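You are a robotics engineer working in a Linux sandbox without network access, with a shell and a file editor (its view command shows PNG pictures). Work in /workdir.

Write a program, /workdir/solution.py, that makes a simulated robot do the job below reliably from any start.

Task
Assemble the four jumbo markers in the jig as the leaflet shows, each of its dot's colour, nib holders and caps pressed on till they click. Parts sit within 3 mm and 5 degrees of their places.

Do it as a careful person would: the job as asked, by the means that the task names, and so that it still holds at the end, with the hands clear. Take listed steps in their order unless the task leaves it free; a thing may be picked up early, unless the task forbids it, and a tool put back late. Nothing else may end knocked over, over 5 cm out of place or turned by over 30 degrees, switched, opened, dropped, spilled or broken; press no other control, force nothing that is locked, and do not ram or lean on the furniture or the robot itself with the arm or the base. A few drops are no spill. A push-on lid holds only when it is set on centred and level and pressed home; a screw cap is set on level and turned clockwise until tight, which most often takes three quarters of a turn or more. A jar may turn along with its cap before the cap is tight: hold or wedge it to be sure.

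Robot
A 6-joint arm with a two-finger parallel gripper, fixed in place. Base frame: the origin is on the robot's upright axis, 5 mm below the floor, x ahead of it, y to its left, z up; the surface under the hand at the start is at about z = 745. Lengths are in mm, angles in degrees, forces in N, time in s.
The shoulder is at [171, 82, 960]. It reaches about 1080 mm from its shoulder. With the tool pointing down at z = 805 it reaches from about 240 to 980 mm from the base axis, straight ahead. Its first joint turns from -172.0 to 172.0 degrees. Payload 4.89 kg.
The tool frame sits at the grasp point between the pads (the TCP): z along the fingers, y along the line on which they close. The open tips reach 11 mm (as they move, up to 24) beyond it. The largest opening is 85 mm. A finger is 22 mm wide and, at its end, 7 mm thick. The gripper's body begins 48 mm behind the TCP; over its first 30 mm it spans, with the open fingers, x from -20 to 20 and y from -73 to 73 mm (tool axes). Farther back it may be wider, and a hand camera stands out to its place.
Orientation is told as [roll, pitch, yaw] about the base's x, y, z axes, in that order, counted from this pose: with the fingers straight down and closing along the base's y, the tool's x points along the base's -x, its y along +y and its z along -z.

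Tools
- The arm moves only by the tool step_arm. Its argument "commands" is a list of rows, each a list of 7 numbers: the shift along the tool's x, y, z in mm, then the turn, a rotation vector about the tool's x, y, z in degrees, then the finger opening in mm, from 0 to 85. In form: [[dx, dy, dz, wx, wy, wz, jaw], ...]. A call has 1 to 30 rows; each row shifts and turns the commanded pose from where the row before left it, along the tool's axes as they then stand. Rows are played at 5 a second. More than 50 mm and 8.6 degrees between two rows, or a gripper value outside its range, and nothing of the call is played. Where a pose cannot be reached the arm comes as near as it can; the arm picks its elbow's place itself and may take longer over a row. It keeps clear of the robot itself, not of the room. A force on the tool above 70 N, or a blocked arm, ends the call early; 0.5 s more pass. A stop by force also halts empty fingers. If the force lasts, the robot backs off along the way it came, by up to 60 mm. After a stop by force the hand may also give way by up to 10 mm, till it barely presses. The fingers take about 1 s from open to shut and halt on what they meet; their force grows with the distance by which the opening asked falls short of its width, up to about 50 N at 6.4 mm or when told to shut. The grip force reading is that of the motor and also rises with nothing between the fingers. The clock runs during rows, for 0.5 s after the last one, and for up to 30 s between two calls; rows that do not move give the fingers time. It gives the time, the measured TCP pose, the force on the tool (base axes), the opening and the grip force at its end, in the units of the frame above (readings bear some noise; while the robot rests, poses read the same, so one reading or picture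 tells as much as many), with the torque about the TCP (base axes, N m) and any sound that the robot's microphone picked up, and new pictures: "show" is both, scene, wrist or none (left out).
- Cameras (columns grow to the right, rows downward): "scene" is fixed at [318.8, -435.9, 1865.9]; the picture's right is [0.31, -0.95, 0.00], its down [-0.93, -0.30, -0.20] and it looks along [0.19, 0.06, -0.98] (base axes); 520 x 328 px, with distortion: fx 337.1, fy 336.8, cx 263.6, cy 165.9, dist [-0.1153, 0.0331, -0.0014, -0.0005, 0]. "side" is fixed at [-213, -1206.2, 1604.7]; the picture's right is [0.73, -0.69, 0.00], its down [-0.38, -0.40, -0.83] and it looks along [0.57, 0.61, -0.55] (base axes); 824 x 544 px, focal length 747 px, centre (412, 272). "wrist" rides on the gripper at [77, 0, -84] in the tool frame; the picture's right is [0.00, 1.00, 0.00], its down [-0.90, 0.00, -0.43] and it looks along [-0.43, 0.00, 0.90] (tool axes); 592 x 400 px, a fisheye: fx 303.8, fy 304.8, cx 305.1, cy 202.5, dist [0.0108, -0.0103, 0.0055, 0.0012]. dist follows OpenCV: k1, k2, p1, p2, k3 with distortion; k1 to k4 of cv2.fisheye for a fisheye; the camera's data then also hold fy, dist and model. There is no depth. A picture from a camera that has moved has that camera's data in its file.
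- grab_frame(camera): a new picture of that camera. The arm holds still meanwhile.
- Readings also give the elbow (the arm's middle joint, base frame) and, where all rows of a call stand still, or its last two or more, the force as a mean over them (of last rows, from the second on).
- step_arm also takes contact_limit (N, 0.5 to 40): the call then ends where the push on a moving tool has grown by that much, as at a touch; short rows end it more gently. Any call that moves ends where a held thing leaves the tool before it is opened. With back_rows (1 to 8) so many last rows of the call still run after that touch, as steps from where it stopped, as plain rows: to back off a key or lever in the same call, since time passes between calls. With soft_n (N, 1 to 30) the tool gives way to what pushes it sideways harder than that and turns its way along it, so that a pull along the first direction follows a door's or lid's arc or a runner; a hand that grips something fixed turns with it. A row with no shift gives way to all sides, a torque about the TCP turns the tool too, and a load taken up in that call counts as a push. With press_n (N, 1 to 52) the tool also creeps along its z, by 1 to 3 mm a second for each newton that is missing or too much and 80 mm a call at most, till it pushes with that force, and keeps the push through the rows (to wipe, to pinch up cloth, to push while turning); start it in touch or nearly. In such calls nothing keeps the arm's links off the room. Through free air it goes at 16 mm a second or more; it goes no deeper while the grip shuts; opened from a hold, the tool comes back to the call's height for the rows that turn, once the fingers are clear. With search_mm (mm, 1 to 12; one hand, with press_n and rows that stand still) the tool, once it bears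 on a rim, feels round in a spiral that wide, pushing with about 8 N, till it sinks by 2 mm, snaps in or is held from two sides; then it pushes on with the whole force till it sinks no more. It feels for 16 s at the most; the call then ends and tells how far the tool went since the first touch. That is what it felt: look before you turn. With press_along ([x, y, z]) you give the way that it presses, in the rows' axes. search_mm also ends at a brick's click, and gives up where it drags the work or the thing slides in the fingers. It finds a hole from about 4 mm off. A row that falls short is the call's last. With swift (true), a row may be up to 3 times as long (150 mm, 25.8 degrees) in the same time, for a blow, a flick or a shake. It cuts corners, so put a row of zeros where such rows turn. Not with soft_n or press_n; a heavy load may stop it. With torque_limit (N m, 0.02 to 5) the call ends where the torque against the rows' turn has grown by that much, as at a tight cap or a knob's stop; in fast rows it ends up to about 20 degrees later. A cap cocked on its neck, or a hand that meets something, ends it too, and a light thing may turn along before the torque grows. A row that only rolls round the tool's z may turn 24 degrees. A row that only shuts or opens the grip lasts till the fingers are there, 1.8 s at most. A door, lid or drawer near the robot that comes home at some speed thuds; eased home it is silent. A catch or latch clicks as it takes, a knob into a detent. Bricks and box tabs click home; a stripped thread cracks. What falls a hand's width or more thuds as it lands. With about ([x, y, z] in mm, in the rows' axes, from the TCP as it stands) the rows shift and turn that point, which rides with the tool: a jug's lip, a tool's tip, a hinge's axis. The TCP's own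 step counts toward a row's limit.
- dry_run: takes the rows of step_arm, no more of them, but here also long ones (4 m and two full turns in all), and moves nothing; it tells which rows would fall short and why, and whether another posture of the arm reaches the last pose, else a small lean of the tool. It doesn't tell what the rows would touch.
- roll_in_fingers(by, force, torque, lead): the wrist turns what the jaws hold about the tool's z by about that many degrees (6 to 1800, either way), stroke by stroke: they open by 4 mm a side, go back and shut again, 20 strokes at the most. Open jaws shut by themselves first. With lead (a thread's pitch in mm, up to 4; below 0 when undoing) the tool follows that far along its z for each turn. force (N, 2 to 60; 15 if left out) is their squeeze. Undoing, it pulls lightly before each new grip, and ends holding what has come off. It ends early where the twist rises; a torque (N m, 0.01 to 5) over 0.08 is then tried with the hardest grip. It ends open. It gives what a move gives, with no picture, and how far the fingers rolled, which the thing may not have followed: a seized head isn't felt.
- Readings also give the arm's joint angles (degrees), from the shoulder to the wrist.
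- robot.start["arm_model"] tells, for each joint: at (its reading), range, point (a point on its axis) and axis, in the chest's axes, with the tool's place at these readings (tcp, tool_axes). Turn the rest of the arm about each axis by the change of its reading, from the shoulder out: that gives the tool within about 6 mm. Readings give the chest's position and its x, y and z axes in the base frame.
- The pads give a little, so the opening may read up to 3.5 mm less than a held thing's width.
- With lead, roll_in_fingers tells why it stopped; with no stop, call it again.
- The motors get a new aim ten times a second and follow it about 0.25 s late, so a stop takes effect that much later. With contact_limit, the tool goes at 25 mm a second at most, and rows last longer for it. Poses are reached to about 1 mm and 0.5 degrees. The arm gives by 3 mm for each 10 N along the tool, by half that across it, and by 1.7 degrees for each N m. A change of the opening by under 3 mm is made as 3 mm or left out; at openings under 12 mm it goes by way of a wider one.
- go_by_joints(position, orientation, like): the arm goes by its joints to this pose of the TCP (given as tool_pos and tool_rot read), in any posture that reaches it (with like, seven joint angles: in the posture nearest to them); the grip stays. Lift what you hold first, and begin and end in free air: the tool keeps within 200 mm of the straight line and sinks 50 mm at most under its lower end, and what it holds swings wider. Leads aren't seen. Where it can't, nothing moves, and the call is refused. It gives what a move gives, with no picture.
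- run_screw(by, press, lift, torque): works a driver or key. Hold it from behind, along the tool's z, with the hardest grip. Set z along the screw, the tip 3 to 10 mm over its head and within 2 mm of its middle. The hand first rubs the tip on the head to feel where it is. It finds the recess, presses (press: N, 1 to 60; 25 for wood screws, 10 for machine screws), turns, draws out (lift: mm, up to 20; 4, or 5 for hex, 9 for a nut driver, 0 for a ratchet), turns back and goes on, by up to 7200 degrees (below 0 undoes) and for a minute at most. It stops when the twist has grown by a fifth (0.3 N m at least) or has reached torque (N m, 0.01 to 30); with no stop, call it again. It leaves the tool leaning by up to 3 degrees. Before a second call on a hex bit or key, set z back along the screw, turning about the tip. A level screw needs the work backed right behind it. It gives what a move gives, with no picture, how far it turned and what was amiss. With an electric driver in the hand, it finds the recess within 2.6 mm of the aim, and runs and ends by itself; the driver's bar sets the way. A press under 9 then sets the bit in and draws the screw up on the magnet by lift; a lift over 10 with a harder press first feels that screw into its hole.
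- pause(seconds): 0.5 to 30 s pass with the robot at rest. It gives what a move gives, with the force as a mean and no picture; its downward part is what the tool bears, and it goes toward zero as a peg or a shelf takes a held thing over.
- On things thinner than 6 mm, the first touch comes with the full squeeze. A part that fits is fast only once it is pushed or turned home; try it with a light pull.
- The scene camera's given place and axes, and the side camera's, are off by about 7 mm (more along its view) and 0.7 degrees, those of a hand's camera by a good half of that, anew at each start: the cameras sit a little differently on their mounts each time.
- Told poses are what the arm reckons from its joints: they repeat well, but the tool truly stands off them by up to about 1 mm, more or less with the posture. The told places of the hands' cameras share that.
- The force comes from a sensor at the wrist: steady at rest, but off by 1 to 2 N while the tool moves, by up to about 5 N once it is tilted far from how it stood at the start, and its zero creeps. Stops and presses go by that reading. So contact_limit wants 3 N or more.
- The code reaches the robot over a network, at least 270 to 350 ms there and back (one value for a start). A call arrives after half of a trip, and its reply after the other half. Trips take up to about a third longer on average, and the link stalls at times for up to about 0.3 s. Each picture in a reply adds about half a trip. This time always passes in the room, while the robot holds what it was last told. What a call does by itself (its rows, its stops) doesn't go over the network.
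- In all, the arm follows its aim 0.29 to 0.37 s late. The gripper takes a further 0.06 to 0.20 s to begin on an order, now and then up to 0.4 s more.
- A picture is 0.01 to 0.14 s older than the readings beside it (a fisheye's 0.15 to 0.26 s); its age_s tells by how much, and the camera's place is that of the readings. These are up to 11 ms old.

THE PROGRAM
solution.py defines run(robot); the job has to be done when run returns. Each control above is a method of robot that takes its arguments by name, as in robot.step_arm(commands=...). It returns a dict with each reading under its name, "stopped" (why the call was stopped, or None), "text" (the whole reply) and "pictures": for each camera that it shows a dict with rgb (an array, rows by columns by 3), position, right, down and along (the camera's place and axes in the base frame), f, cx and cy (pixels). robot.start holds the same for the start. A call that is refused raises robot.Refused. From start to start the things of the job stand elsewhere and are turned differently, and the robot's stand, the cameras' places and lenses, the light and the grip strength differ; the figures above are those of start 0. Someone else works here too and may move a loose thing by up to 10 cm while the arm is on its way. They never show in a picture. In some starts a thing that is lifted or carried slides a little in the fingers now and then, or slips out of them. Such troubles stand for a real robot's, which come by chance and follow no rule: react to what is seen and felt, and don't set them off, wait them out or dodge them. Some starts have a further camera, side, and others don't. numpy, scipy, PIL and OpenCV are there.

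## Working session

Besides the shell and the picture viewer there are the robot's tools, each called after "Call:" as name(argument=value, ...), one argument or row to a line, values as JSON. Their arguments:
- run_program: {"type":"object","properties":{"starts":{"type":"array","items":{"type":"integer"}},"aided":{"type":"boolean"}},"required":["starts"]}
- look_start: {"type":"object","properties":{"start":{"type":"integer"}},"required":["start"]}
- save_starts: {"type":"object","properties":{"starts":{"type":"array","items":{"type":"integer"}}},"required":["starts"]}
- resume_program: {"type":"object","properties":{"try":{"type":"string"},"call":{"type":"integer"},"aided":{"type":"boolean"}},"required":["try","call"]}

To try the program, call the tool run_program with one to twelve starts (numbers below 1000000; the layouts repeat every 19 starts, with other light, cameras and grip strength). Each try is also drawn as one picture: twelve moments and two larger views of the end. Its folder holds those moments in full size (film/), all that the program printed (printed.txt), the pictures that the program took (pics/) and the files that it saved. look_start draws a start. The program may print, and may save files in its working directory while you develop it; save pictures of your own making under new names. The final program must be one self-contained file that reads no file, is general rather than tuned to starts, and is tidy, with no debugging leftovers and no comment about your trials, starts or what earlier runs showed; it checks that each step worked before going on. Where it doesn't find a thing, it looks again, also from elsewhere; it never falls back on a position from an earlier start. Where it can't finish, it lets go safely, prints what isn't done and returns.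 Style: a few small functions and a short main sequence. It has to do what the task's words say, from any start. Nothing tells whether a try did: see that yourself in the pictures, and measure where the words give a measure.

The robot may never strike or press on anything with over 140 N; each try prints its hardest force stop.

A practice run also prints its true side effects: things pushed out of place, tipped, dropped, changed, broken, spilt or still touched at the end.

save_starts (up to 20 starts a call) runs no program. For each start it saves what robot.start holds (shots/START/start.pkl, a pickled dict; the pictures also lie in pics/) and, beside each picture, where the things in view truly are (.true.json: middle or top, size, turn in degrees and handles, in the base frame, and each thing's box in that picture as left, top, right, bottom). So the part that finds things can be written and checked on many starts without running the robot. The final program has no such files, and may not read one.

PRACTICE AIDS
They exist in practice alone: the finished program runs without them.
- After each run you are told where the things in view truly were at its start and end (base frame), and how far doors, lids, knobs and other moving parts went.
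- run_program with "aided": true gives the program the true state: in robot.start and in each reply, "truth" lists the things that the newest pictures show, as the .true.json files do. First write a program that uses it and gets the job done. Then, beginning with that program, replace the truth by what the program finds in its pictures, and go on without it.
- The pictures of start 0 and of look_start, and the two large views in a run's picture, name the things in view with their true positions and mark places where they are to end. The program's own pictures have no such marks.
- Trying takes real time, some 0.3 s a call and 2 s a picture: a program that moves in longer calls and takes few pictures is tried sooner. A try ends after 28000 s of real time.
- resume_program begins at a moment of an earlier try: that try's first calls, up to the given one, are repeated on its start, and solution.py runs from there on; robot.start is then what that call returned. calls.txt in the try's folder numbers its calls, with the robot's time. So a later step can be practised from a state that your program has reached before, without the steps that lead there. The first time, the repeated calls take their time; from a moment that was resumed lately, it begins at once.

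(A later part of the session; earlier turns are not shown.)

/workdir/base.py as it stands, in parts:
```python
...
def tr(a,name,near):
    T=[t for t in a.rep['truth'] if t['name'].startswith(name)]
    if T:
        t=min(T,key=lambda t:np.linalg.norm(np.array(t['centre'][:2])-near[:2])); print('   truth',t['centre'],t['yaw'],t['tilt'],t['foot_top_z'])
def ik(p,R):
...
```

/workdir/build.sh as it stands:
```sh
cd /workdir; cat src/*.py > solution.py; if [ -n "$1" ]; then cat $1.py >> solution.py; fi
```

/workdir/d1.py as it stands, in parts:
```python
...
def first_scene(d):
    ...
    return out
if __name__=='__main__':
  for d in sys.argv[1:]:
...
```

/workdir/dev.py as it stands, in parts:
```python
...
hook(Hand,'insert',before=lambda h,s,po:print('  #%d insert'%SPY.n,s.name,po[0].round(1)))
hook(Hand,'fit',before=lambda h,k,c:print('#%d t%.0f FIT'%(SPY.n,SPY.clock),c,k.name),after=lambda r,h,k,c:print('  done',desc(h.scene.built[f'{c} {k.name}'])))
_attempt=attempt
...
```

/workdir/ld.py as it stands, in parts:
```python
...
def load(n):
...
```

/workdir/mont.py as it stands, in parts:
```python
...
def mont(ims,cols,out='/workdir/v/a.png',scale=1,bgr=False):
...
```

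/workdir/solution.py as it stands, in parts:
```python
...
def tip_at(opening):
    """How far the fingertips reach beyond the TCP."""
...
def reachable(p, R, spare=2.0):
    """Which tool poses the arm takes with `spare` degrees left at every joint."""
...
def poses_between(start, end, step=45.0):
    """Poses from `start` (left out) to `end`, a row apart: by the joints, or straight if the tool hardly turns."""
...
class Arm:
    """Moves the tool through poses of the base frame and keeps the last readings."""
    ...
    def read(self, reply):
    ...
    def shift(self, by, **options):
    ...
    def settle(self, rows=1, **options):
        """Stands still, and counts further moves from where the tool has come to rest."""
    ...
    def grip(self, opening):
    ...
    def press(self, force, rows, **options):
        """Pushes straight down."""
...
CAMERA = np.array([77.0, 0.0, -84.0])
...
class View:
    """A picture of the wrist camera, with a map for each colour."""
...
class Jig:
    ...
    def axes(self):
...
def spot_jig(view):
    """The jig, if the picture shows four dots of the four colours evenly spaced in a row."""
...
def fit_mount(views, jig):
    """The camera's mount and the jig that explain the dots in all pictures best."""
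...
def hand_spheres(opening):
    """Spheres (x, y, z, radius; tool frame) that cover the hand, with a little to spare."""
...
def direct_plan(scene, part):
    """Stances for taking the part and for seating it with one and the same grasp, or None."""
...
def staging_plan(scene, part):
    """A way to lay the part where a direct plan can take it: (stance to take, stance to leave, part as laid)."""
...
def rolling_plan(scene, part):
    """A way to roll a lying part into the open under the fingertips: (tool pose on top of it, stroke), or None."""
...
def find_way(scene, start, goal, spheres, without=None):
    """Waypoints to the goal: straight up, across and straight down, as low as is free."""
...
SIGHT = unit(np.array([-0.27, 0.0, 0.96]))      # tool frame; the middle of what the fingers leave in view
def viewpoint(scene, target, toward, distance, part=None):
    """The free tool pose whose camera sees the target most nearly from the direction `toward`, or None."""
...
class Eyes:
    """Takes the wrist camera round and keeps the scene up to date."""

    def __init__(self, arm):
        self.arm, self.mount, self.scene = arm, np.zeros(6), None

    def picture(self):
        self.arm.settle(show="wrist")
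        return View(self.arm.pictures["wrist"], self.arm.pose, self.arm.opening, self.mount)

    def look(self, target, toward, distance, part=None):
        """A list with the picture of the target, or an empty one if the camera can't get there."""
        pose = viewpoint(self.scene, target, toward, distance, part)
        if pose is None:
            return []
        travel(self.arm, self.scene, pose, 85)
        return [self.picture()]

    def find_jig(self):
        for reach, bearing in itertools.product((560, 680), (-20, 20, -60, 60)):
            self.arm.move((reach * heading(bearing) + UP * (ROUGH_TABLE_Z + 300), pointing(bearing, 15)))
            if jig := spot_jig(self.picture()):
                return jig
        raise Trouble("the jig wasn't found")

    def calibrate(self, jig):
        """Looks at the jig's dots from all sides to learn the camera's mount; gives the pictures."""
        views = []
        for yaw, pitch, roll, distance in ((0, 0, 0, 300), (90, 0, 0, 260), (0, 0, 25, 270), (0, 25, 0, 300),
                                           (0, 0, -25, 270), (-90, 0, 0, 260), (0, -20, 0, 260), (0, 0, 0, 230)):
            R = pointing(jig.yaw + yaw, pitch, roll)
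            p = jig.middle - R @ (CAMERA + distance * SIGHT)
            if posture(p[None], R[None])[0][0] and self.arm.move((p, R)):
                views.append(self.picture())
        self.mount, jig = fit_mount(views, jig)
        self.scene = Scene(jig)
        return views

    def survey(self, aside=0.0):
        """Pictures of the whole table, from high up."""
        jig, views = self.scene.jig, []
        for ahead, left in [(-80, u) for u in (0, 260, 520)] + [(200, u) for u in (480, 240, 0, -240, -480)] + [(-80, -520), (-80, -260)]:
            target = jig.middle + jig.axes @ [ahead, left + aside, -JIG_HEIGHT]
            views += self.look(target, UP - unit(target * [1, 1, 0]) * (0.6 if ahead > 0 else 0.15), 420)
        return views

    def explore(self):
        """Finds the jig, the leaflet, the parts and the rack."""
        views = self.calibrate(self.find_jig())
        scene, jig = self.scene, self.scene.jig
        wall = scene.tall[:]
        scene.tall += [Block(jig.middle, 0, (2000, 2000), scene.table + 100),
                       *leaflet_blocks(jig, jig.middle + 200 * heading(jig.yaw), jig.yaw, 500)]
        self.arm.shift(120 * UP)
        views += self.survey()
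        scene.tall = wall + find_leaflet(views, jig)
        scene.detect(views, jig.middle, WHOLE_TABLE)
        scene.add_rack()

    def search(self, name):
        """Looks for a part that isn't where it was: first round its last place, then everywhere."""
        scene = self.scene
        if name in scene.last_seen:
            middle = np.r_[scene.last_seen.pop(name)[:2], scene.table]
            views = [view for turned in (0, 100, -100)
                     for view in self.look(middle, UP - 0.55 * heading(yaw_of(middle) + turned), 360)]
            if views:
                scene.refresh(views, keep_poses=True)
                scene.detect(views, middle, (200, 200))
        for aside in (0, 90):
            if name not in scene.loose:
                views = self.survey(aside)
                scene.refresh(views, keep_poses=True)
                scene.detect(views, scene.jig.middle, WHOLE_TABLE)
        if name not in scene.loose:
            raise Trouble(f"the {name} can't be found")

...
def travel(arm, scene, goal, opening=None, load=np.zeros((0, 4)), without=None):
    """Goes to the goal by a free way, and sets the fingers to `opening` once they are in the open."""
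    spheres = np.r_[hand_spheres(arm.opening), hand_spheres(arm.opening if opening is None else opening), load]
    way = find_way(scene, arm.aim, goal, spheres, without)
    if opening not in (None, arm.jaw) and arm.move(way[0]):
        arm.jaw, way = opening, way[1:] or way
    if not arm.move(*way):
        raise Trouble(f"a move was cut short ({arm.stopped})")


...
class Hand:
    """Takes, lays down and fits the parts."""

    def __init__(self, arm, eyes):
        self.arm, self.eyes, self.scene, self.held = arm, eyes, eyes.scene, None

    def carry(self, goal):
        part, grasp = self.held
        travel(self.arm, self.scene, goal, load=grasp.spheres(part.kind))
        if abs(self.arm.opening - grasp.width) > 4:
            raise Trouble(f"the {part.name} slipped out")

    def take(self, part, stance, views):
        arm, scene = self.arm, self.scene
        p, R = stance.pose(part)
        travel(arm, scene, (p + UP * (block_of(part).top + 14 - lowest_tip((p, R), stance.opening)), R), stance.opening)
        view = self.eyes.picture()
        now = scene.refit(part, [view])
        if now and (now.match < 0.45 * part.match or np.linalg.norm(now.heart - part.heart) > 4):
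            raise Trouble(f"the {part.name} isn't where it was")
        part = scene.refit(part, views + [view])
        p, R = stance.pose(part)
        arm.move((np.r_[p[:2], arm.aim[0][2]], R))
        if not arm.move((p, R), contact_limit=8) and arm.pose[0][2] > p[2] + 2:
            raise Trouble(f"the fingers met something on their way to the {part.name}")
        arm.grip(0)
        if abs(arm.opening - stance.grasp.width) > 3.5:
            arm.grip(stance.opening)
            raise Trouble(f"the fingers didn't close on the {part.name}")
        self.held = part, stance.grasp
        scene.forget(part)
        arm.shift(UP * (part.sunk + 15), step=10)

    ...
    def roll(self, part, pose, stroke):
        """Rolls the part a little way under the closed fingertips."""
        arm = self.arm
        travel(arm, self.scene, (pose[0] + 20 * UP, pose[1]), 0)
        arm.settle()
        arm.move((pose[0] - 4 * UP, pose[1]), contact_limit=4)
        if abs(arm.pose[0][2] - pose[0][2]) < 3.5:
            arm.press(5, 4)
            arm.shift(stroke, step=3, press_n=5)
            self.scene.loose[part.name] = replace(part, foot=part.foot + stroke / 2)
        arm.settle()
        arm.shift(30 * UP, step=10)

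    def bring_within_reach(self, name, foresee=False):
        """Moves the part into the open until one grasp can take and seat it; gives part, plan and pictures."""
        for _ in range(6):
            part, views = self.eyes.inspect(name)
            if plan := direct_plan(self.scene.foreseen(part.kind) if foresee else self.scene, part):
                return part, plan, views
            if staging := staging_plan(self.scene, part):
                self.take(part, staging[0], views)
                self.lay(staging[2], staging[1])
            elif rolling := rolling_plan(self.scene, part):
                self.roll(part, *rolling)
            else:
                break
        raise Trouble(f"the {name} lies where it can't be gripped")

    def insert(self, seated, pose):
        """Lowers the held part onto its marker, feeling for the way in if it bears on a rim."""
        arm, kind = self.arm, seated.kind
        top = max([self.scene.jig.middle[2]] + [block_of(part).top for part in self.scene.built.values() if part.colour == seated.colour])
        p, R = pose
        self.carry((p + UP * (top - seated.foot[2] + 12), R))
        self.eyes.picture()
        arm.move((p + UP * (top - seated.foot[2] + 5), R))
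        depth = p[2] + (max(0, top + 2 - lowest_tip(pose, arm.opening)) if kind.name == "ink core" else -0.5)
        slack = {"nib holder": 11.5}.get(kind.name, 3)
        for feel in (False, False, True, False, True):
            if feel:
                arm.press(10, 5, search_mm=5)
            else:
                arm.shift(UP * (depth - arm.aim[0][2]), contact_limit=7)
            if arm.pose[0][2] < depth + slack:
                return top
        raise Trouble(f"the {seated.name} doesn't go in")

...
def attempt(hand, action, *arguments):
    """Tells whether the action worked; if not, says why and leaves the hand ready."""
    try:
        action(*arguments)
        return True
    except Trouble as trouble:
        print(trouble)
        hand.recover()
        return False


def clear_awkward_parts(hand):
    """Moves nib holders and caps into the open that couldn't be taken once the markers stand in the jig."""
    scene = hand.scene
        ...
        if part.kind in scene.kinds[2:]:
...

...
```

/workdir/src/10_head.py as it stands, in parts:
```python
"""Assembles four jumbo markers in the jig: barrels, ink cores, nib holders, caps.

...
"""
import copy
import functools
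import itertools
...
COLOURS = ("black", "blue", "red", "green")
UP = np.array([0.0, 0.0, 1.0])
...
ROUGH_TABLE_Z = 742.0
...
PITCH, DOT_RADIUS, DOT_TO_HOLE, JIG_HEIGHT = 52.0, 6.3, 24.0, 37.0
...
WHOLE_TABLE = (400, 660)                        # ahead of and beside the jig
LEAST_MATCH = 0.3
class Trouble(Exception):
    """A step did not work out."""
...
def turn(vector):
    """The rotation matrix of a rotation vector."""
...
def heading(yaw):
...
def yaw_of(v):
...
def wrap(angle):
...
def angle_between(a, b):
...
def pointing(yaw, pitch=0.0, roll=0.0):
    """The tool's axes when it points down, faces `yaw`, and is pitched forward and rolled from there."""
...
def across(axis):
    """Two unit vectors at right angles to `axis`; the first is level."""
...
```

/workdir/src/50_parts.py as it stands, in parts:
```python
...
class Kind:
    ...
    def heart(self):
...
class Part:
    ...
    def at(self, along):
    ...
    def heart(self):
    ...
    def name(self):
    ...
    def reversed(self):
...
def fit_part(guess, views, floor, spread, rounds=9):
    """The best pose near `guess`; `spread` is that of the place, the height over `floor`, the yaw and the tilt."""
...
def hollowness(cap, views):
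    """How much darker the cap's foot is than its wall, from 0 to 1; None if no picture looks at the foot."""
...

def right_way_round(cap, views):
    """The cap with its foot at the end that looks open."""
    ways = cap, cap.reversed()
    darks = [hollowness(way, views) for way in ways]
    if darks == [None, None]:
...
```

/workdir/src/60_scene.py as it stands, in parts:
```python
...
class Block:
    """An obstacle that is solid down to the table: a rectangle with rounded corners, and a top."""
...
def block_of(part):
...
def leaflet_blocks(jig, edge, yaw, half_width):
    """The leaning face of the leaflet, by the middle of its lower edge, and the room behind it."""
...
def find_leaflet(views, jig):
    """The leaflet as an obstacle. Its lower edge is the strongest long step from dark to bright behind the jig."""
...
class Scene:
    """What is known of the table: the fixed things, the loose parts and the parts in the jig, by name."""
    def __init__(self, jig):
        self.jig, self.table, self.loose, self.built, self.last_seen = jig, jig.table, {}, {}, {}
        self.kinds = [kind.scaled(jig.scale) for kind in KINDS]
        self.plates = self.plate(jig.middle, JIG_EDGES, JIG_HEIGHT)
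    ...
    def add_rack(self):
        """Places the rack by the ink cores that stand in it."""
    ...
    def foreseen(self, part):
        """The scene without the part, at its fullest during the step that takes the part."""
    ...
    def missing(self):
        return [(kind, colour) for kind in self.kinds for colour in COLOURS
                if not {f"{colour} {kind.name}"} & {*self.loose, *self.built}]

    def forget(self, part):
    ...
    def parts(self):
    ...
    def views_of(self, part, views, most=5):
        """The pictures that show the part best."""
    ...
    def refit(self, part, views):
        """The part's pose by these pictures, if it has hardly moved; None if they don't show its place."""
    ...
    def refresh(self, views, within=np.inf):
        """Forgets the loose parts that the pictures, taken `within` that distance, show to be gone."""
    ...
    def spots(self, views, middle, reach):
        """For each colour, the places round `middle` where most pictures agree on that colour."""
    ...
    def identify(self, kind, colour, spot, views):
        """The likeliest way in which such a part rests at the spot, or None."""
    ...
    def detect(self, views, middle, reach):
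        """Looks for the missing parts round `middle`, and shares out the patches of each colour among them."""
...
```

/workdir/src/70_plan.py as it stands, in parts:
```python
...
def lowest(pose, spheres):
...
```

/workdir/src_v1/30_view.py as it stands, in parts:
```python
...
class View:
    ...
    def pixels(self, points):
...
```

```bash
cd /workdir && cat > src/80_work.py <<'E'


# ---------------------------------------------------------------- looking

def travel(arm, scene, goal, opening=None, load=np.zeros((0, 4))):
    """Goes to the goal by a free way, and sets the fingers to `opening` once they are in the open."""
    spheres = np.r_[hand_spheres(arm.opening), hand_spheres(arm.opening if opening is None else opening), load]
    way = find_way(scene, arm.aim, goal, spheres)
    if opening not in (None, arm.jaw) and lowest(arm.aim, spheres) < scene.table + 40 and len(way) > 1:
        arm.move(way.pop(0))
    arm.jaw = arm.jaw if opening is None else opening
    if not arm.move(*way):
        raise Trouble(f"a move was cut short ({arm.stopped})")


class Eyes:
    """Takes the wrist camera round and keeps the scene up to date."""

    def __init__(self, arm):
        self.arm, self.mount, self.scene = arm, np.zeros(6), None

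    def picture(self):
        self.arm.settle(show="wrist")
        return View(self.arm.pictures["wrist"], self.arm.pose, self.arm.opening, self.mount)

    def look(self, target, toward, distance, part=None):
        """A list with the picture of the target, or an empty one if the camera can't get there."""
        pose = viewpoint(self.scene, target, toward, distance, part)
        if pose is None:
            return []
        travel(self.arm, self.scene, pose, 85)
        return [self.picture()]

    def find_jig(self):
        for reach, bearing in itertools.product((560, 680), (-20, 20, -60, 60)):
            self.arm.move((reach * heading(bearing) + UP * (ROUGH_TABLE_Z + 300), pointing(bearing, 15)))
            if jig := spot_jig(self.picture()):
                return jig
        raise Trouble("the jig wasn't found")

    def calibrate(self, jig):
        """Looks at the jig's dots from all sides to learn the camera's mount; gives the pictures."""
        views = []
        for yaw, pitch, roll, distance in ((0, 0, 0, 300), (90, 0, 0, 260), (0, 0, 25, 270), (0, 25, 0, 300),
                                           (0, 0, -25, 270), (-90, 0, 0, 260), (0, -20, 0, 260), (0, 0, 0, 230)):
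            R = pointing(jig.yaw + yaw, pitch, roll)
            p = jig.middle - R @ (CAMERA + distance * SIGHT)
            if reachable(p, R) and self.arm.move((p, R)):
                views.append(self.picture())
        self.mount, jig = fit_mount(views, jig)
        self.scene = Scene(jig)
        return views

    def survey(self, aside=0.0):
        """Pictures of the whole table, from high up."""
        jig, views = self.scene.jig, []
        for ahead, left in ((-80, 0), (-80, 260), (-80, 520), (200, 480), (200, 240),
                            (200, 0), (200, -240), (200, -480), (-80, -520), (-80, -260)):
            target = jig.middle + jig.axes @ [ahead, left + aside, -JIG_HEIGHT]
            views += self.look(target, UP - heading(yaw_of(target)) * (0.6 if ahead > 0 else 0.15), 420)
        return views

    def explore(self):
        """Finds the jig, the leaflet, the parts and the rack."""
        views = self.calibrate(self.find_jig())
        scene, jig = self.scene, self.scene.jig
        wall = scene.tall
        scene.tall = wall + [Block(jig.middle, 0, (2000, 2000), scene.table + 100),
                             *leaflet_blocks(jig, jig.middle + 200 * heading(jig.yaw), jig.yaw, 500)]
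        self.arm.shift(120 * UP)
        views += self.survey()
        scene.tall = wall + find_leaflet(views, jig)
        scene.detect(views, jig.middle, WHOLE_TABLE)
        if scene.missing():
            scene.loose.clear()
            scene.detect(views + self.survey(aside=120), jig.middle, WHOLE_TABLE)
        scene.add_rack()

    def search(self, name):
        """Looks for a part that isn't where it was: first round its last place, then everywhere."""
        scene = self.scene
        if name in scene.last_seen:
            middle = np.r_[scene.last_seen.pop(name)[:2], scene.table]
            views = [view for turned in (0, 110, -110)
                     for view in self.look(middle, UP - 0.55 * heading(yaw_of(middle) + turned), 380)]
            scene.update(views, middle, (220, 220))
        for aside in (0, 120):
            if name not in scene.loose:
                scene.update(self.survey(aside), scene.jig.middle, WHOLE_TABLE)

    def close_views(self, part):
        """Two pictures of the part: of a cap's ends, or else of its sides."""
        if part.upright:
            ways = -0.75 * heading(yaw_of(part.foot) + np.array([50, -50]))
        elif part.kind.name == "cap":
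            ways = np.outer([1.3, -1.3], part.axis)
        else:
            ways = np.outer([0.7, -0.7], across(part.axis)[0])
        return [view for way in ways for view in self.look(part.heart, UP + way, 220, part)]

    def inspect(self, name):
        """The loose part as close pictures show it, and those pictures."""
        scene = self.scene
        for _ in range(4):
            for lost in sorted({name, *scene.last_seen}):
                if lost not in scene.loose and lost not in scene.built:
                    self.search(lost)
            if name not in scene.loose:
                break
            expected = scene.loose[name]
            views = self.close_views(expected)
            scene.forget(expected)
            if part := scene.identify(expected.kind, expected.colour, expected.heart, views):
                scene.loose[name] = part
            scene.refresh(views, within=330)
            if part and np.linalg.norm(part.heart - expected.heart) < 12 and abs(part.axis @ expected.axis) > 0.85:
                if part.kind.name == "cap":
                    part = scene.loose[name] = right_way_round(part, scene.views_of(part, views), scene.felt.get(name))
                return part, views
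        raise Trouble(f"the {name} can't be found")

    def sees(self, seated):
        """Whether the part shows on its marker."""
        for turned in (10, -35):
            toward = UP - 1.3 * heading(self.scene.jig.yaw + turned)
            views = self.look(seated.at(seated.kind.body[1]), toward, 220)
            if views and fit_part(seated, views, seated.foot[2] - 2, (1.5, 3, 0, 0)).match > LEAST_MATCH:
                return True
        return False


# ---------------------------------------------------------------- handling

class Hand:
    """Takes, lays down and fits the parts."""

    def __init__(self, arm, eyes):
        self.arm, self.eyes, self.scene = arm, eyes, eyes.scene
        self.held = None        # the part as it was taken, and the stance

    def carry(self, goal):
        part, stance = self.held
        travel(self.arm, self.scene, goal, load=stance.grasp.spheres(part.kind))
        self.check_grip()

    def check_grip(self):
        part, stance = self.held
        if abs(self.arm.opening - stance.grasp.width) > 4:
            raise Trouble(f"the {part.name} slipped")

    def take(self, part, stance, views):
        """Has a last look at the part from just above, grips it and lifts it."""
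        arm, scene = self.arm, self.scene
        p, R = stance.pose(part)
        rise = block_of(part).top + 14 - lowest((p, R), hand_spheres(stance.opening))
        travel(arm, scene, (p + rise * UP, R), stance.opening)
        view = self.eyes.picture()
        now = scene.refit(part, [view])
        if now and (now.match < 0.4 * part.match or np.linalg.norm(now.heart - part.heart) > 4):
            raise Trouble(f"the {part.name} isn't where it was")
        part = scene.refit(part, views + [view])
        p, R = stance.pose(part)
        arm.move((np.r_[p[:2], arm.height], R))
        if not arm.move((p, R), contact_limit=8) and arm.height > p[2] + 2:
            raise Trouble(f"the fingers met something on their way to the {part.name}")
        arm.grip(0)
        if abs(arm.opening - stance.grasp.width) > 3.5:
            arm.grip(stance.opening)
            raise Trouble(f"the fingers didn't close on the {part.name}")
        self.held = part, stance
        scene.forget(part)
        arm.shift(UP * (part.sunk + 15), step=10)

    def release(self, opening, part):
        """Opens the fingers and draws them up over the part."""
        arm, self.held = self.arm, None
        arm.grip(opening)
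        arm.shift(UP * max(block_of(part).top + 20 - lowest(arm.aim, hand_spheres(opening)), 10), step=20)

    def lay(self, laid, stance):
        p, R = stance.pose(laid)
        self.carry((p + (laid.sunk + 15) * UP, R))
        self.arm.move((p - UP, R), contact_limit=5)
        self.release(stance.opening, laid)
        self.scene.loose[laid.name] = laid

    def roll(self, part, pose, stroke):
        """Rolls the part a little way under the closed fingertips."""
        arm = self.arm
        travel(arm, self.scene, (pose[0] + 20 * UP, pose[1]), 0)
        arm.settle()
        arm.move((pose[0] - 4 * UP, pose[1]), contact_limit=4)
        if abs(arm.height - pose[0][2]) < 3.5:
            arm.press(5, 4)
            arm.shift(stroke, step=3, press_n=5)
            self.scene.loose[part.name] = replace(part, foot=part.foot + stroke / 2)
        arm.settle()
        arm.shift(30 * UP, step=10)

    def bring_within_reach(self, name, foresee=False):
        """Moves the part into the open until one grasp can take and seat it; gives part, plan and pictures."""
        for _ in range(6):
            part, views = self.eyes.inspect(name)
            if plan := direct_plan(self.scene.foreseen(part) if foresee else self.scene, part):
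                return part, plan, views
            if staging := staging_plan(self.scene, part):
                pick, leave, laid = staging
                self.take(part, pick, views)
                self.lay(laid, leave)
            elif rolling := rolling_plan(self.scene, part):
                self.roll(part, *rolling)
            else:
                break
        raise Trouble(f"the {name} lies where it can't be gripped")

    def sink_in(self, seated, p, R):
        """Lowers a barrel or an ink core into its hole, feeling for the way in if it bears on the rim."""
        arm = self.arm
        depth = p[2] + max(seated.foot[2] + seated.sunk + 2 - lowest((p, R), hand_spheres(arm.opening)), -0.5)
        for feel in (False, False, True, False, True, False):
            if feel:
                arm.press(10, 5, search_mm=5)
            else:
                arm.shift(UP * (depth - arm.aim[0][2]), contact_limit=7)
            self.check_grip()
            if arm.height < depth + (3 if feel else 14):
                return
        raise Trouble(f"the {seated.name} doesn't go in")

    def set_on(self, seated, p, R):
        """Lowers a nib holder or a cap onto its marker. Where it bears on a rim, the torque tells the way in."""
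        arm, (part, stance), over = self.arm, self.held, p.copy()
        for last in [False] * 5 + [True]:
            arm.settle(3)
            idle = arm.wrench
            arm.move((over - 2 * UP, R), contact_limit=5)
            self.check_grip()
            if arm.height > p[2] + 22:
                self.scene.felt[part.name] = -part.axis
                break
            arm.press(5, 3)
            first_touch = arm.height
            arm.press(14, 6)
            force, torque = arm.wrench - idle
            touch = np.cross(UP, torque - np.cross(R @ stance.grasp.foot, force)) / max(force[2], 8)
            entered = first_touch - arm.height > 1.3 and np.linalg.norm(touch) < 7.5
            if arm.clicked or entered or arm.height < p[2] + (12 if last else 5):
                return arm.press(2, 5)
            arm.shift(8 * UP, step=4)
            over += 0.12 * touch / max(np.linalg.norm(touch) / 15, 1)
            arm.shift((over - arm.aim[0]) * [1, 1, 0])
        raise Trouble(f"the {seated.name} doesn't go on")

    def push_home(self, seated):
        """Presses on the part from above with the fingertips; tells whether it is there, and home."""
        arm, kind = self.arm, seated.kind
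        opening, shoulder = (2 * kind.white[0][2] + 1.5, kind.body[1]) if kind.name == "nib holder" else (0, kind.length)
        p = seated.at(shoulder + tip_at(opening))
        for turned in (0, 90):
            R = pointing(self.scene.jig.yaw + turned)
            travel(arm, self.scene, (p + UP * (kind.length - shoulder + 22), R), opening)
            arm.settle()
            arm.clicked = False
            if touched := not arm.move((p - 5 * UP, R), contact_limit=5):
                for force in (20, 36, 52) if kind.clicks else (12,):
                    if not arm.clicked:
                        arm.press(force, 8)
                if kind.clicks and not arm.clicked:
                    arm.shift(-3 * UP, step=1)
                arm.press(2, 5)
            home = arm.clicked or abs(arm.height - p[2]) < 2.5 and (turned > 0 or not kind.clicks)
            self.release(40, seated)
            if home or not touched:
                return home
        return False

    def place(self, seated):
        """Takes the part from the table and puts it on its marker."""
        arm, scene = self.arm, self.scene
        part, (pick, place), views = self.bring_within_reach(seated.name)
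        self.take(part, pick, views)
        p, R = place.pose(seated)
        under = [block_of(other).top for other in scene.built.values() if other.colour == seated.colour]
        self.carry((p + UP * (max([scene.jig.middle[2], *under]) + 12 - seated.foot[2]), R))
        arm.clicked = False
        (self.set_on if seated.kind.clicks else self.sink_in)(seated, p, R)
        self.release(place.opening, seated)

    def fit(self, kind, colour):
        """Gets the part onto its marker, presses it home and makes sure that it is."""
        scene, seated = self.scene, self.scene.seated(kind, colour)
        self.arm.clicked = False
        if seated.name in scene.loose or not self.eyes.sees(seated):
            self.place(seated)
        scene.built[seated.name] = seated
        home = (self.arm.clicked or not kind.clicks) and self.eyes.sees(seated)
        if not home and not self.push_home(seated):
            scene.forget(scene.built.pop(seated.name))
            raise Trouble(f"the {seated.name} isn't home")

    def recover(self):
        """After trouble: puts a part that is still held back where it was, and leaves the hand in the open."""
        arm = self.arm
        arm.settle()
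        arm.shift(25 * UP, step=10)
        if self.held and arm.opening < 5:
            self.scene.last_seen[self.held[0].name], self.held = arm.pose[0], None
        if self.held:
            self.lay(*self.held)


# ---------------------------------------------------------------- the job

def attempt(hand, action, *arguments):
    """Tells whether the action worked; if not, says why and leaves the hand ready."""
    try:
        action(*arguments)
        return True
    except Trouble as trouble:
        print(trouble)
    for _ in range(3):
        with contextlib.suppress(Trouble):
            hand.recover()
            return False
    raise Trouble("the hand can't be freed")


def clear_awkward_parts(hand):
    """Moves nib holders and caps into the open that couldn't be taken once the markers stand in the jig."""
    scene = hand.scene
    for part in list(scene.loose.values()):
        ways = [part, part.reversed()] if part.kind.name == "cap" else [part]
        if part.kind.clicks and not all(direct_plan(scene.foreseen(part), way) for way in ways):
            attempt(hand, hand.bring_within_reach, part.name, True)


def do_step(hand, kind, colours):
    """Fits the parts of one kind, the easiest first; gives the colours for which that worked."""
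    scene, failures = hand.scene, dict.fromkeys(colours, 0)

    def difficulty(colour):
        part = scene.loose.get(f"{colour} {kind.name}")
        plan = part and direct_plan(scene, part)
        return failures[colour], plan[0].cost if plan else 100

    done = []
    while todo := [colour for colour in colours if colour not in done and failures[colour] < 5]:
        colour = min(todo, key=difficulty)
        if attempt(hand, hand.fit, kind, colour):
            done.append(colour)
        else:
            failures[colour] += 1
    return done


def assemble(eyes):
    """Does the leaflet's steps; gives the colours of the markers that stand finished in the jig."""
    eyes.explore()
    hand, scene, colours = Hand(eyes.arm, eyes), eyes.scene, COLOURS
    for kind in scene.kinds:
        if not kind.clicks:
            clear_awkward_parts(hand)
        colours = do_step(hand, kind, colours)
    return [colour for colour in colours if eyes.sees(scene.built[f"{colour} cap"])]


def withdraw(arm):
    """Lets go and lifts the hand clear of everything."""
    arm.grip(85)
    arm.shift(UP * max(ROUGH_TABLE_Z + 300 - arm.height, 0))


def run(robot):
    arm, finished = Arm(robot), []
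    try:
        finished = assemble(Eyes(arm))
    except Trouble as trouble:
        print(trouble)
    withdraw(arm)
    for colour in COLOURS:
        print(f"the {colour} marker is {'finished' if colour in finished else 'NOT finished'}")
E
python3 - <<'E'
def sub(f,a,b,cnt=1):
    s=open(f).read(); assert a in s,(f,a); open(f,'w').write(s.replace(a,b,cnt))
sub('src/10_head.py','import copy\n','import contextlib\nimport copy\n')
sub('src/60_scene.py','''        self.jig, self.table, self.loose, self.built, self.last_seen = jig, jig.table, {}, {}, {}
''','''        self.jig, self.table, self.loose, self.built = jig, jig.table, {}, {}
        self.last_seen = {}     # places of parts that have gone from there
        self.felt = {}          # true axes of caps that turned out to be upside down
''')
open('src/60_scene.py','a').write('''
    def update(self, views, middle, reach):
        if views:
            self.refresh(views)
            self.detect(views, middle, reach)
''')
sub('src/50_parts.py','''def right_way_round(cap, views):
    """The cap with its foot at the end that looks open."""
    ways = cap, cap.reversed()
''','''def right_way_round(cap, views, felt=None):
    """The cap with its foot at the end that looks open, unless its axis is known by feel."""
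    ways = cap, cap.reversed()
    if felt is not None and abs(cap.axis @ felt) > 0.95:
        return max(ways, key=lambda way: way.axis @ felt)
''')
E
cat > e3.py <<'E'
from solution import *
import pickle,sys,time
LAY=pickle.load(open('lay.pk','rb'))
def scene_of(n,leaf=(215,0)):
    mid,yaw,s,T=LAY[n]; table=np.median([t['foot_top_z'][0] for t in T if t['name'][0]=='j'])
    jig=Jig(np.r_[mid[:2],table+37*s],yaw,s,('green','red','blue','black')); sc=Scene(jig)
    K=dict(zip('minj',sc.kinds)); cnt=dict.fromkeys('minj',0)
    for t in T:
        c=t['name'][0]; k=K[c]; tilt=t['tilt'] if 10<t['tilt']<80 else 90*round(t['tilt']/90)
        a=turn(t['yaw']*UP)@turn([0,tilt,0])@UP; foot=np.array(t['centre'])-k.length/2*a
        if tilt in(0,90): foot[2]=table+(k.radius if tilt else 5*(c=='i'))
        p=Part(k,COLOURS[cnt[c]],foot,a,sunk=17*(c=='i')); cnt[c]+=1; sc.loose[p.name]=p
    sc.add_rack()
    far=max(((p.heart-jig.middle)@jig.axes)[0] for p in sc.loose.values() if abs(((p.heart-jig.middle)@jig.axes)[1])<260)
    edge=jig.middle+jig.axes@[max(leaf[0],far+45),leaf[1],0]; d=135
    sc.tall+=[Block(edge+heading(yaw)*(d/2-3),yaw,(d/2,235),table+145,slope=2.14),Block(edge+heading(yaw)*(d+77),yaw,(80,235),table+290)]
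    return sc
def slant(g): return ('N' if g.cost==20 else round(angle_between(g.axes[:,2],-UP))) if abs(g.axes[1,2])<.5 else 'END'
class FakeArm:
    def __init__(s): s.aim=(520*heading(0)+1000*UP,pointing(0)); s.jaw=s.opening=85; s.rows=0
    def move(s,*w,**k):
        for x in w: s.rows+=len(poses_between(s.aim,x)[0])+1; s.aim=x
        return True
class FakeEyes(Eyes):
    def picture(s): return s.arm.aim
def look(sc,arm,p):
    e=FakeEyes(arm); e.scene=sc; V=e.close_views(p)
    if len(V)<2: return 'V%d'%len(V)
    if p.kind.name=='cap' and not p.upright:
        d=sorted(abs((v[1]@SIGHT)@p.axis) for v in V)
        if d[0]<0.55: return '<%.1f,%.1f>'%tuple(d)
    return ''
def make_room(sc,arm,p):
    o=''
    for _ in range(3):
        o+=look(sc,arm,p); st=staging_plan(sc,p)
        if st:
            o+='S%s(%.0f)>'%(slant(st[0].grasp),st[0].cost); travel(arm,sc,st[0].pose(p)); del sc.loose[p.name]
            travel(arm,sc,st[1].pose(st[2]),load=st[0].grasp.spheres(p.kind))
            sc.loose[p.name]=st[2]; return o
        r=rolling_plan(sc,p)
        if not r: return o+'NONE'
        o+='R%.0f'%(np.linalg.norm(r[1])/2); p=sc.loose[p.name]=replace(p,foot=p.foot+r[1]/2)
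    return o
if __name__=='__main__':
  for n in map(int,sys.argv[1:]):
    sc=scene_of(n); o='%2d '%n; t0=time.time(); arm=FakeArm()
    for k in sc.kinds:
        if not k.clicks:
          for p in list(sc.loose.values()):
            if p.kind.clicks and not direct_plan(sc.foreseen(p),p): o+='['+p.kind.name[0]+make_room(sc,arm,p)+']'
        o+='| '
        for c in COLOURS:
            p=sc.loose[f'{c} {k.name}']; plan=direct_plan(sc,p); seat=sc.seated(k,c)
            try:
              if not plan:
                o+=make_room(sc,arm,p); p=sc.loose[p.name]; plan=direct_plan(sc,p)
              if plan:
                o+=look(sc,arm,p)+'%s(%.0f) '%(slant(plan[0].grasp),plan[0].cost+plan[1].cost)
                travel(arm,sc,plan[0].pose(p),plan[0].opening); arm.opening=plan[0].grasp.width; del sc.loose[p.name]
                travel(arm,sc,plan[1].pose(seat),load=plan[0].grasp.spheres(k)); arm.opening=85
            except Trouble as e: o+='NOWAY '
            sc.loose.pop(p.name,0); sc.built[p.name]=seat
    print(o,'%.0fs rows %d'%(time.time()-t0,arm.rows),flush=True)
E
./build.sh; export OMP_NUM_THREADS=1 OPENBLAS_NUM_THREADS=1; (python3 e3.py 0 1 2 3 4 5 6 7 8 9 > /tmp/a.txt 2>&1 &) ; python3 e3.py 10 11 12 13 14 15 16 17 18 > /tmp/b.txt 2>&1; sleep 25; cat /tmp/a.txt /tmp/b.txt
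```

```text
 0 [nSEND(32)>][nSN(44)>]| 0(0) 0(0) 0(0) 0(0) | 0(0) 0(0) 0(0) 0(0) | 52(9) 52(10) 66(13) 60(13) | 60(12) 60(13) <0.3,0.8>60(15) 60(12)  17s rows 1486
 1 [nSEND(39)>][nSEND(28)>]| 0(0) 0(0) 15(1) 0(1) | 0(0) 0(0) 0(0) 0(0) | 52(10) 66(13) 52(9) 60(28) | 60(11) 66(14) 66(13) 66(25)  17s rows 1519
 2 [nSEND(28)>][nR17R14SEND(46)>]| 0(0) 0(0) 0(0) 0(0) | 0(0) 0(0) 0(0) 0(0) | 52(6) 45(7) 45(6) 66(22) | 66(11) 66(14) 66(14) 66(13)  18s rows 1603
 3 [cS90(3)>][cSEND(28)>][nS90(0)>]| 0(0) 0(0) 0(0) 60(10) | 0(0) 0(0) 0(0) 0(0) | 45(6) 60(9) 37(7) 60(9) | 60(10) 66(10) 37(9) 37(10)  21s rows 1570
 4 [nS90(3)>]| 0(0) 0(0) 60(13) 0(0) | 0(0) 0(0) 0(0) 0(0) | 66(14) 60(13) 60(14) 60(11) | 66(15) 60(13) 60(15) 66(15)  16s rows 1413
 5 | 0(0) 0(0) 0(0) 0(0) | 0(0) 0(0) 0(0) 0(0) | 66(13) 60(11) 60(13) 60(11) | 60(12) 45(40) 60(15) 60(13)  16s rows 1332
 6 [nSEND(28)>]| 0(0) 0(1) 15(1) 0(0) | 15(1) 0(0) 15(1) 0(0) | 66(11) 45(6) 60(9) 60(8) | 66(24) 66(13) 66(23) 66(12)  19s rows 1340
 7 [nR11S105(21)>]| 0(0) 0(0) 0(0) 0(0) | 0(0) 0(0) 0(0) 0(0) | 60(8) 66(8) 66(10) 66(10) | 60(12) 60(12) 60(12) 60(11)  20s rows 1397
 8 | 0(0) 0(0) 0(0) 0(0) | 0(0) 0(0) 0(0) 0(0) | 60(12) 66(14) 66(14) 60(12) | 66(26) 66(12) 60(12) 60(13)  15s rows 1308
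 9 [cR8SEND(29)>][cSEND(32)>][nSN(31)>]| 0(0) 0(0) 0(0) 0(0) | 0(0) 0(0) 0(0) 0(0) | 60(9) 52(7) 66(11) 60(10) | 30(10) 60(10) 66(12) 60(12)  21s rows 1673
10 [nR11S90(30)>]| 0(0) 0(0) 0(0) 0(0) | 0(0) 0(0) 0(0) 0(0) | 52(10) 52(10) 66(14) 52(12) | 66(14) 60(13) NOWAY 66(15)  19s rows 1341
11 | 0(0) 30(3) 0(0) 0(0) | 0(0) 0(0) 0(0) 0(0) | 66(19) 52(7) 66(9) 66(22) | 60(12) 52(10) 60(10) 66(22)  15s rows 1298
12 [c<0.4,0.8>S90(2)>][nR17SEND(33)>][nSEND(34)>]| 0(0) 0(0) 0(0) 0(0) | 0(0) 0(0) 0(0) 0(0) | 52(9) 66(10) 66(12) 66(10) | 60(10) 60(11) 60(12) 60(14)  19s rows 1612
13 [cS90(20)>][c<0.4,0.8>S90(2)>]| 0(0) 0(0) 0(0) 0(0) | 0(0) 0(0) 0(0) 0(0) | 60(9) 60(10) 60(10) 60(11) | 60(10) 60(12) 30(10) 60(12)  20s rows 1423
14 [cS90(3)>]| 0(0) 0(0) 0(0) 0(0) | 0(0) 0(0) 0(0) 0(0) | 52(10) 60(11) 60(12) 45(39) | <0.4,0.7>30(11) 60(15) 60(14) 60(12)  18s rows 1273
15 [nR8R14SEND(32)>]| 0(0) 45(6) 0(0) 0(0) | 0(0) 0(0) 0(0) 0(0) | 60(13) 66(14) 60(14) 60(11) | 60(13) <0.3,0.8>66(15) <0.5,0.8>66(15) 66(29)  18s rows 1465
16 [nS105(4)>][nS105(2)>]| 0(0) 0(0) 0(0) 0(0) | 0(0) 0(0) 0(0) 0(0) | 66(12) 60(11) 60(10) 52(10) | <0.4,0.8>60(11) 60(13) 60(13) 60(14)  20s rows 1470
17 [c<0.2,0.8>S90(2)>][nS90(2)>][nS90(2)>][nSEND(28)>]| 0(0) 0(0) 0(0) 0(0) | 0(0) 0(0) 0(0) 0(0) | 45(9) 66(11) 66(11) 45(9) | 60(11) 60(10) 66(14) <0.5,0.8>66(39)  19s rows 1549
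18 | 0(0) 0(0) 0(0) 0(0) | 0(0) 0(0) 0(0) 0(0) | 52(9) 60(9) 45(8) 66(8) | 66(15) 60(12) 66(19) 52(16)  18s rows 1288
```

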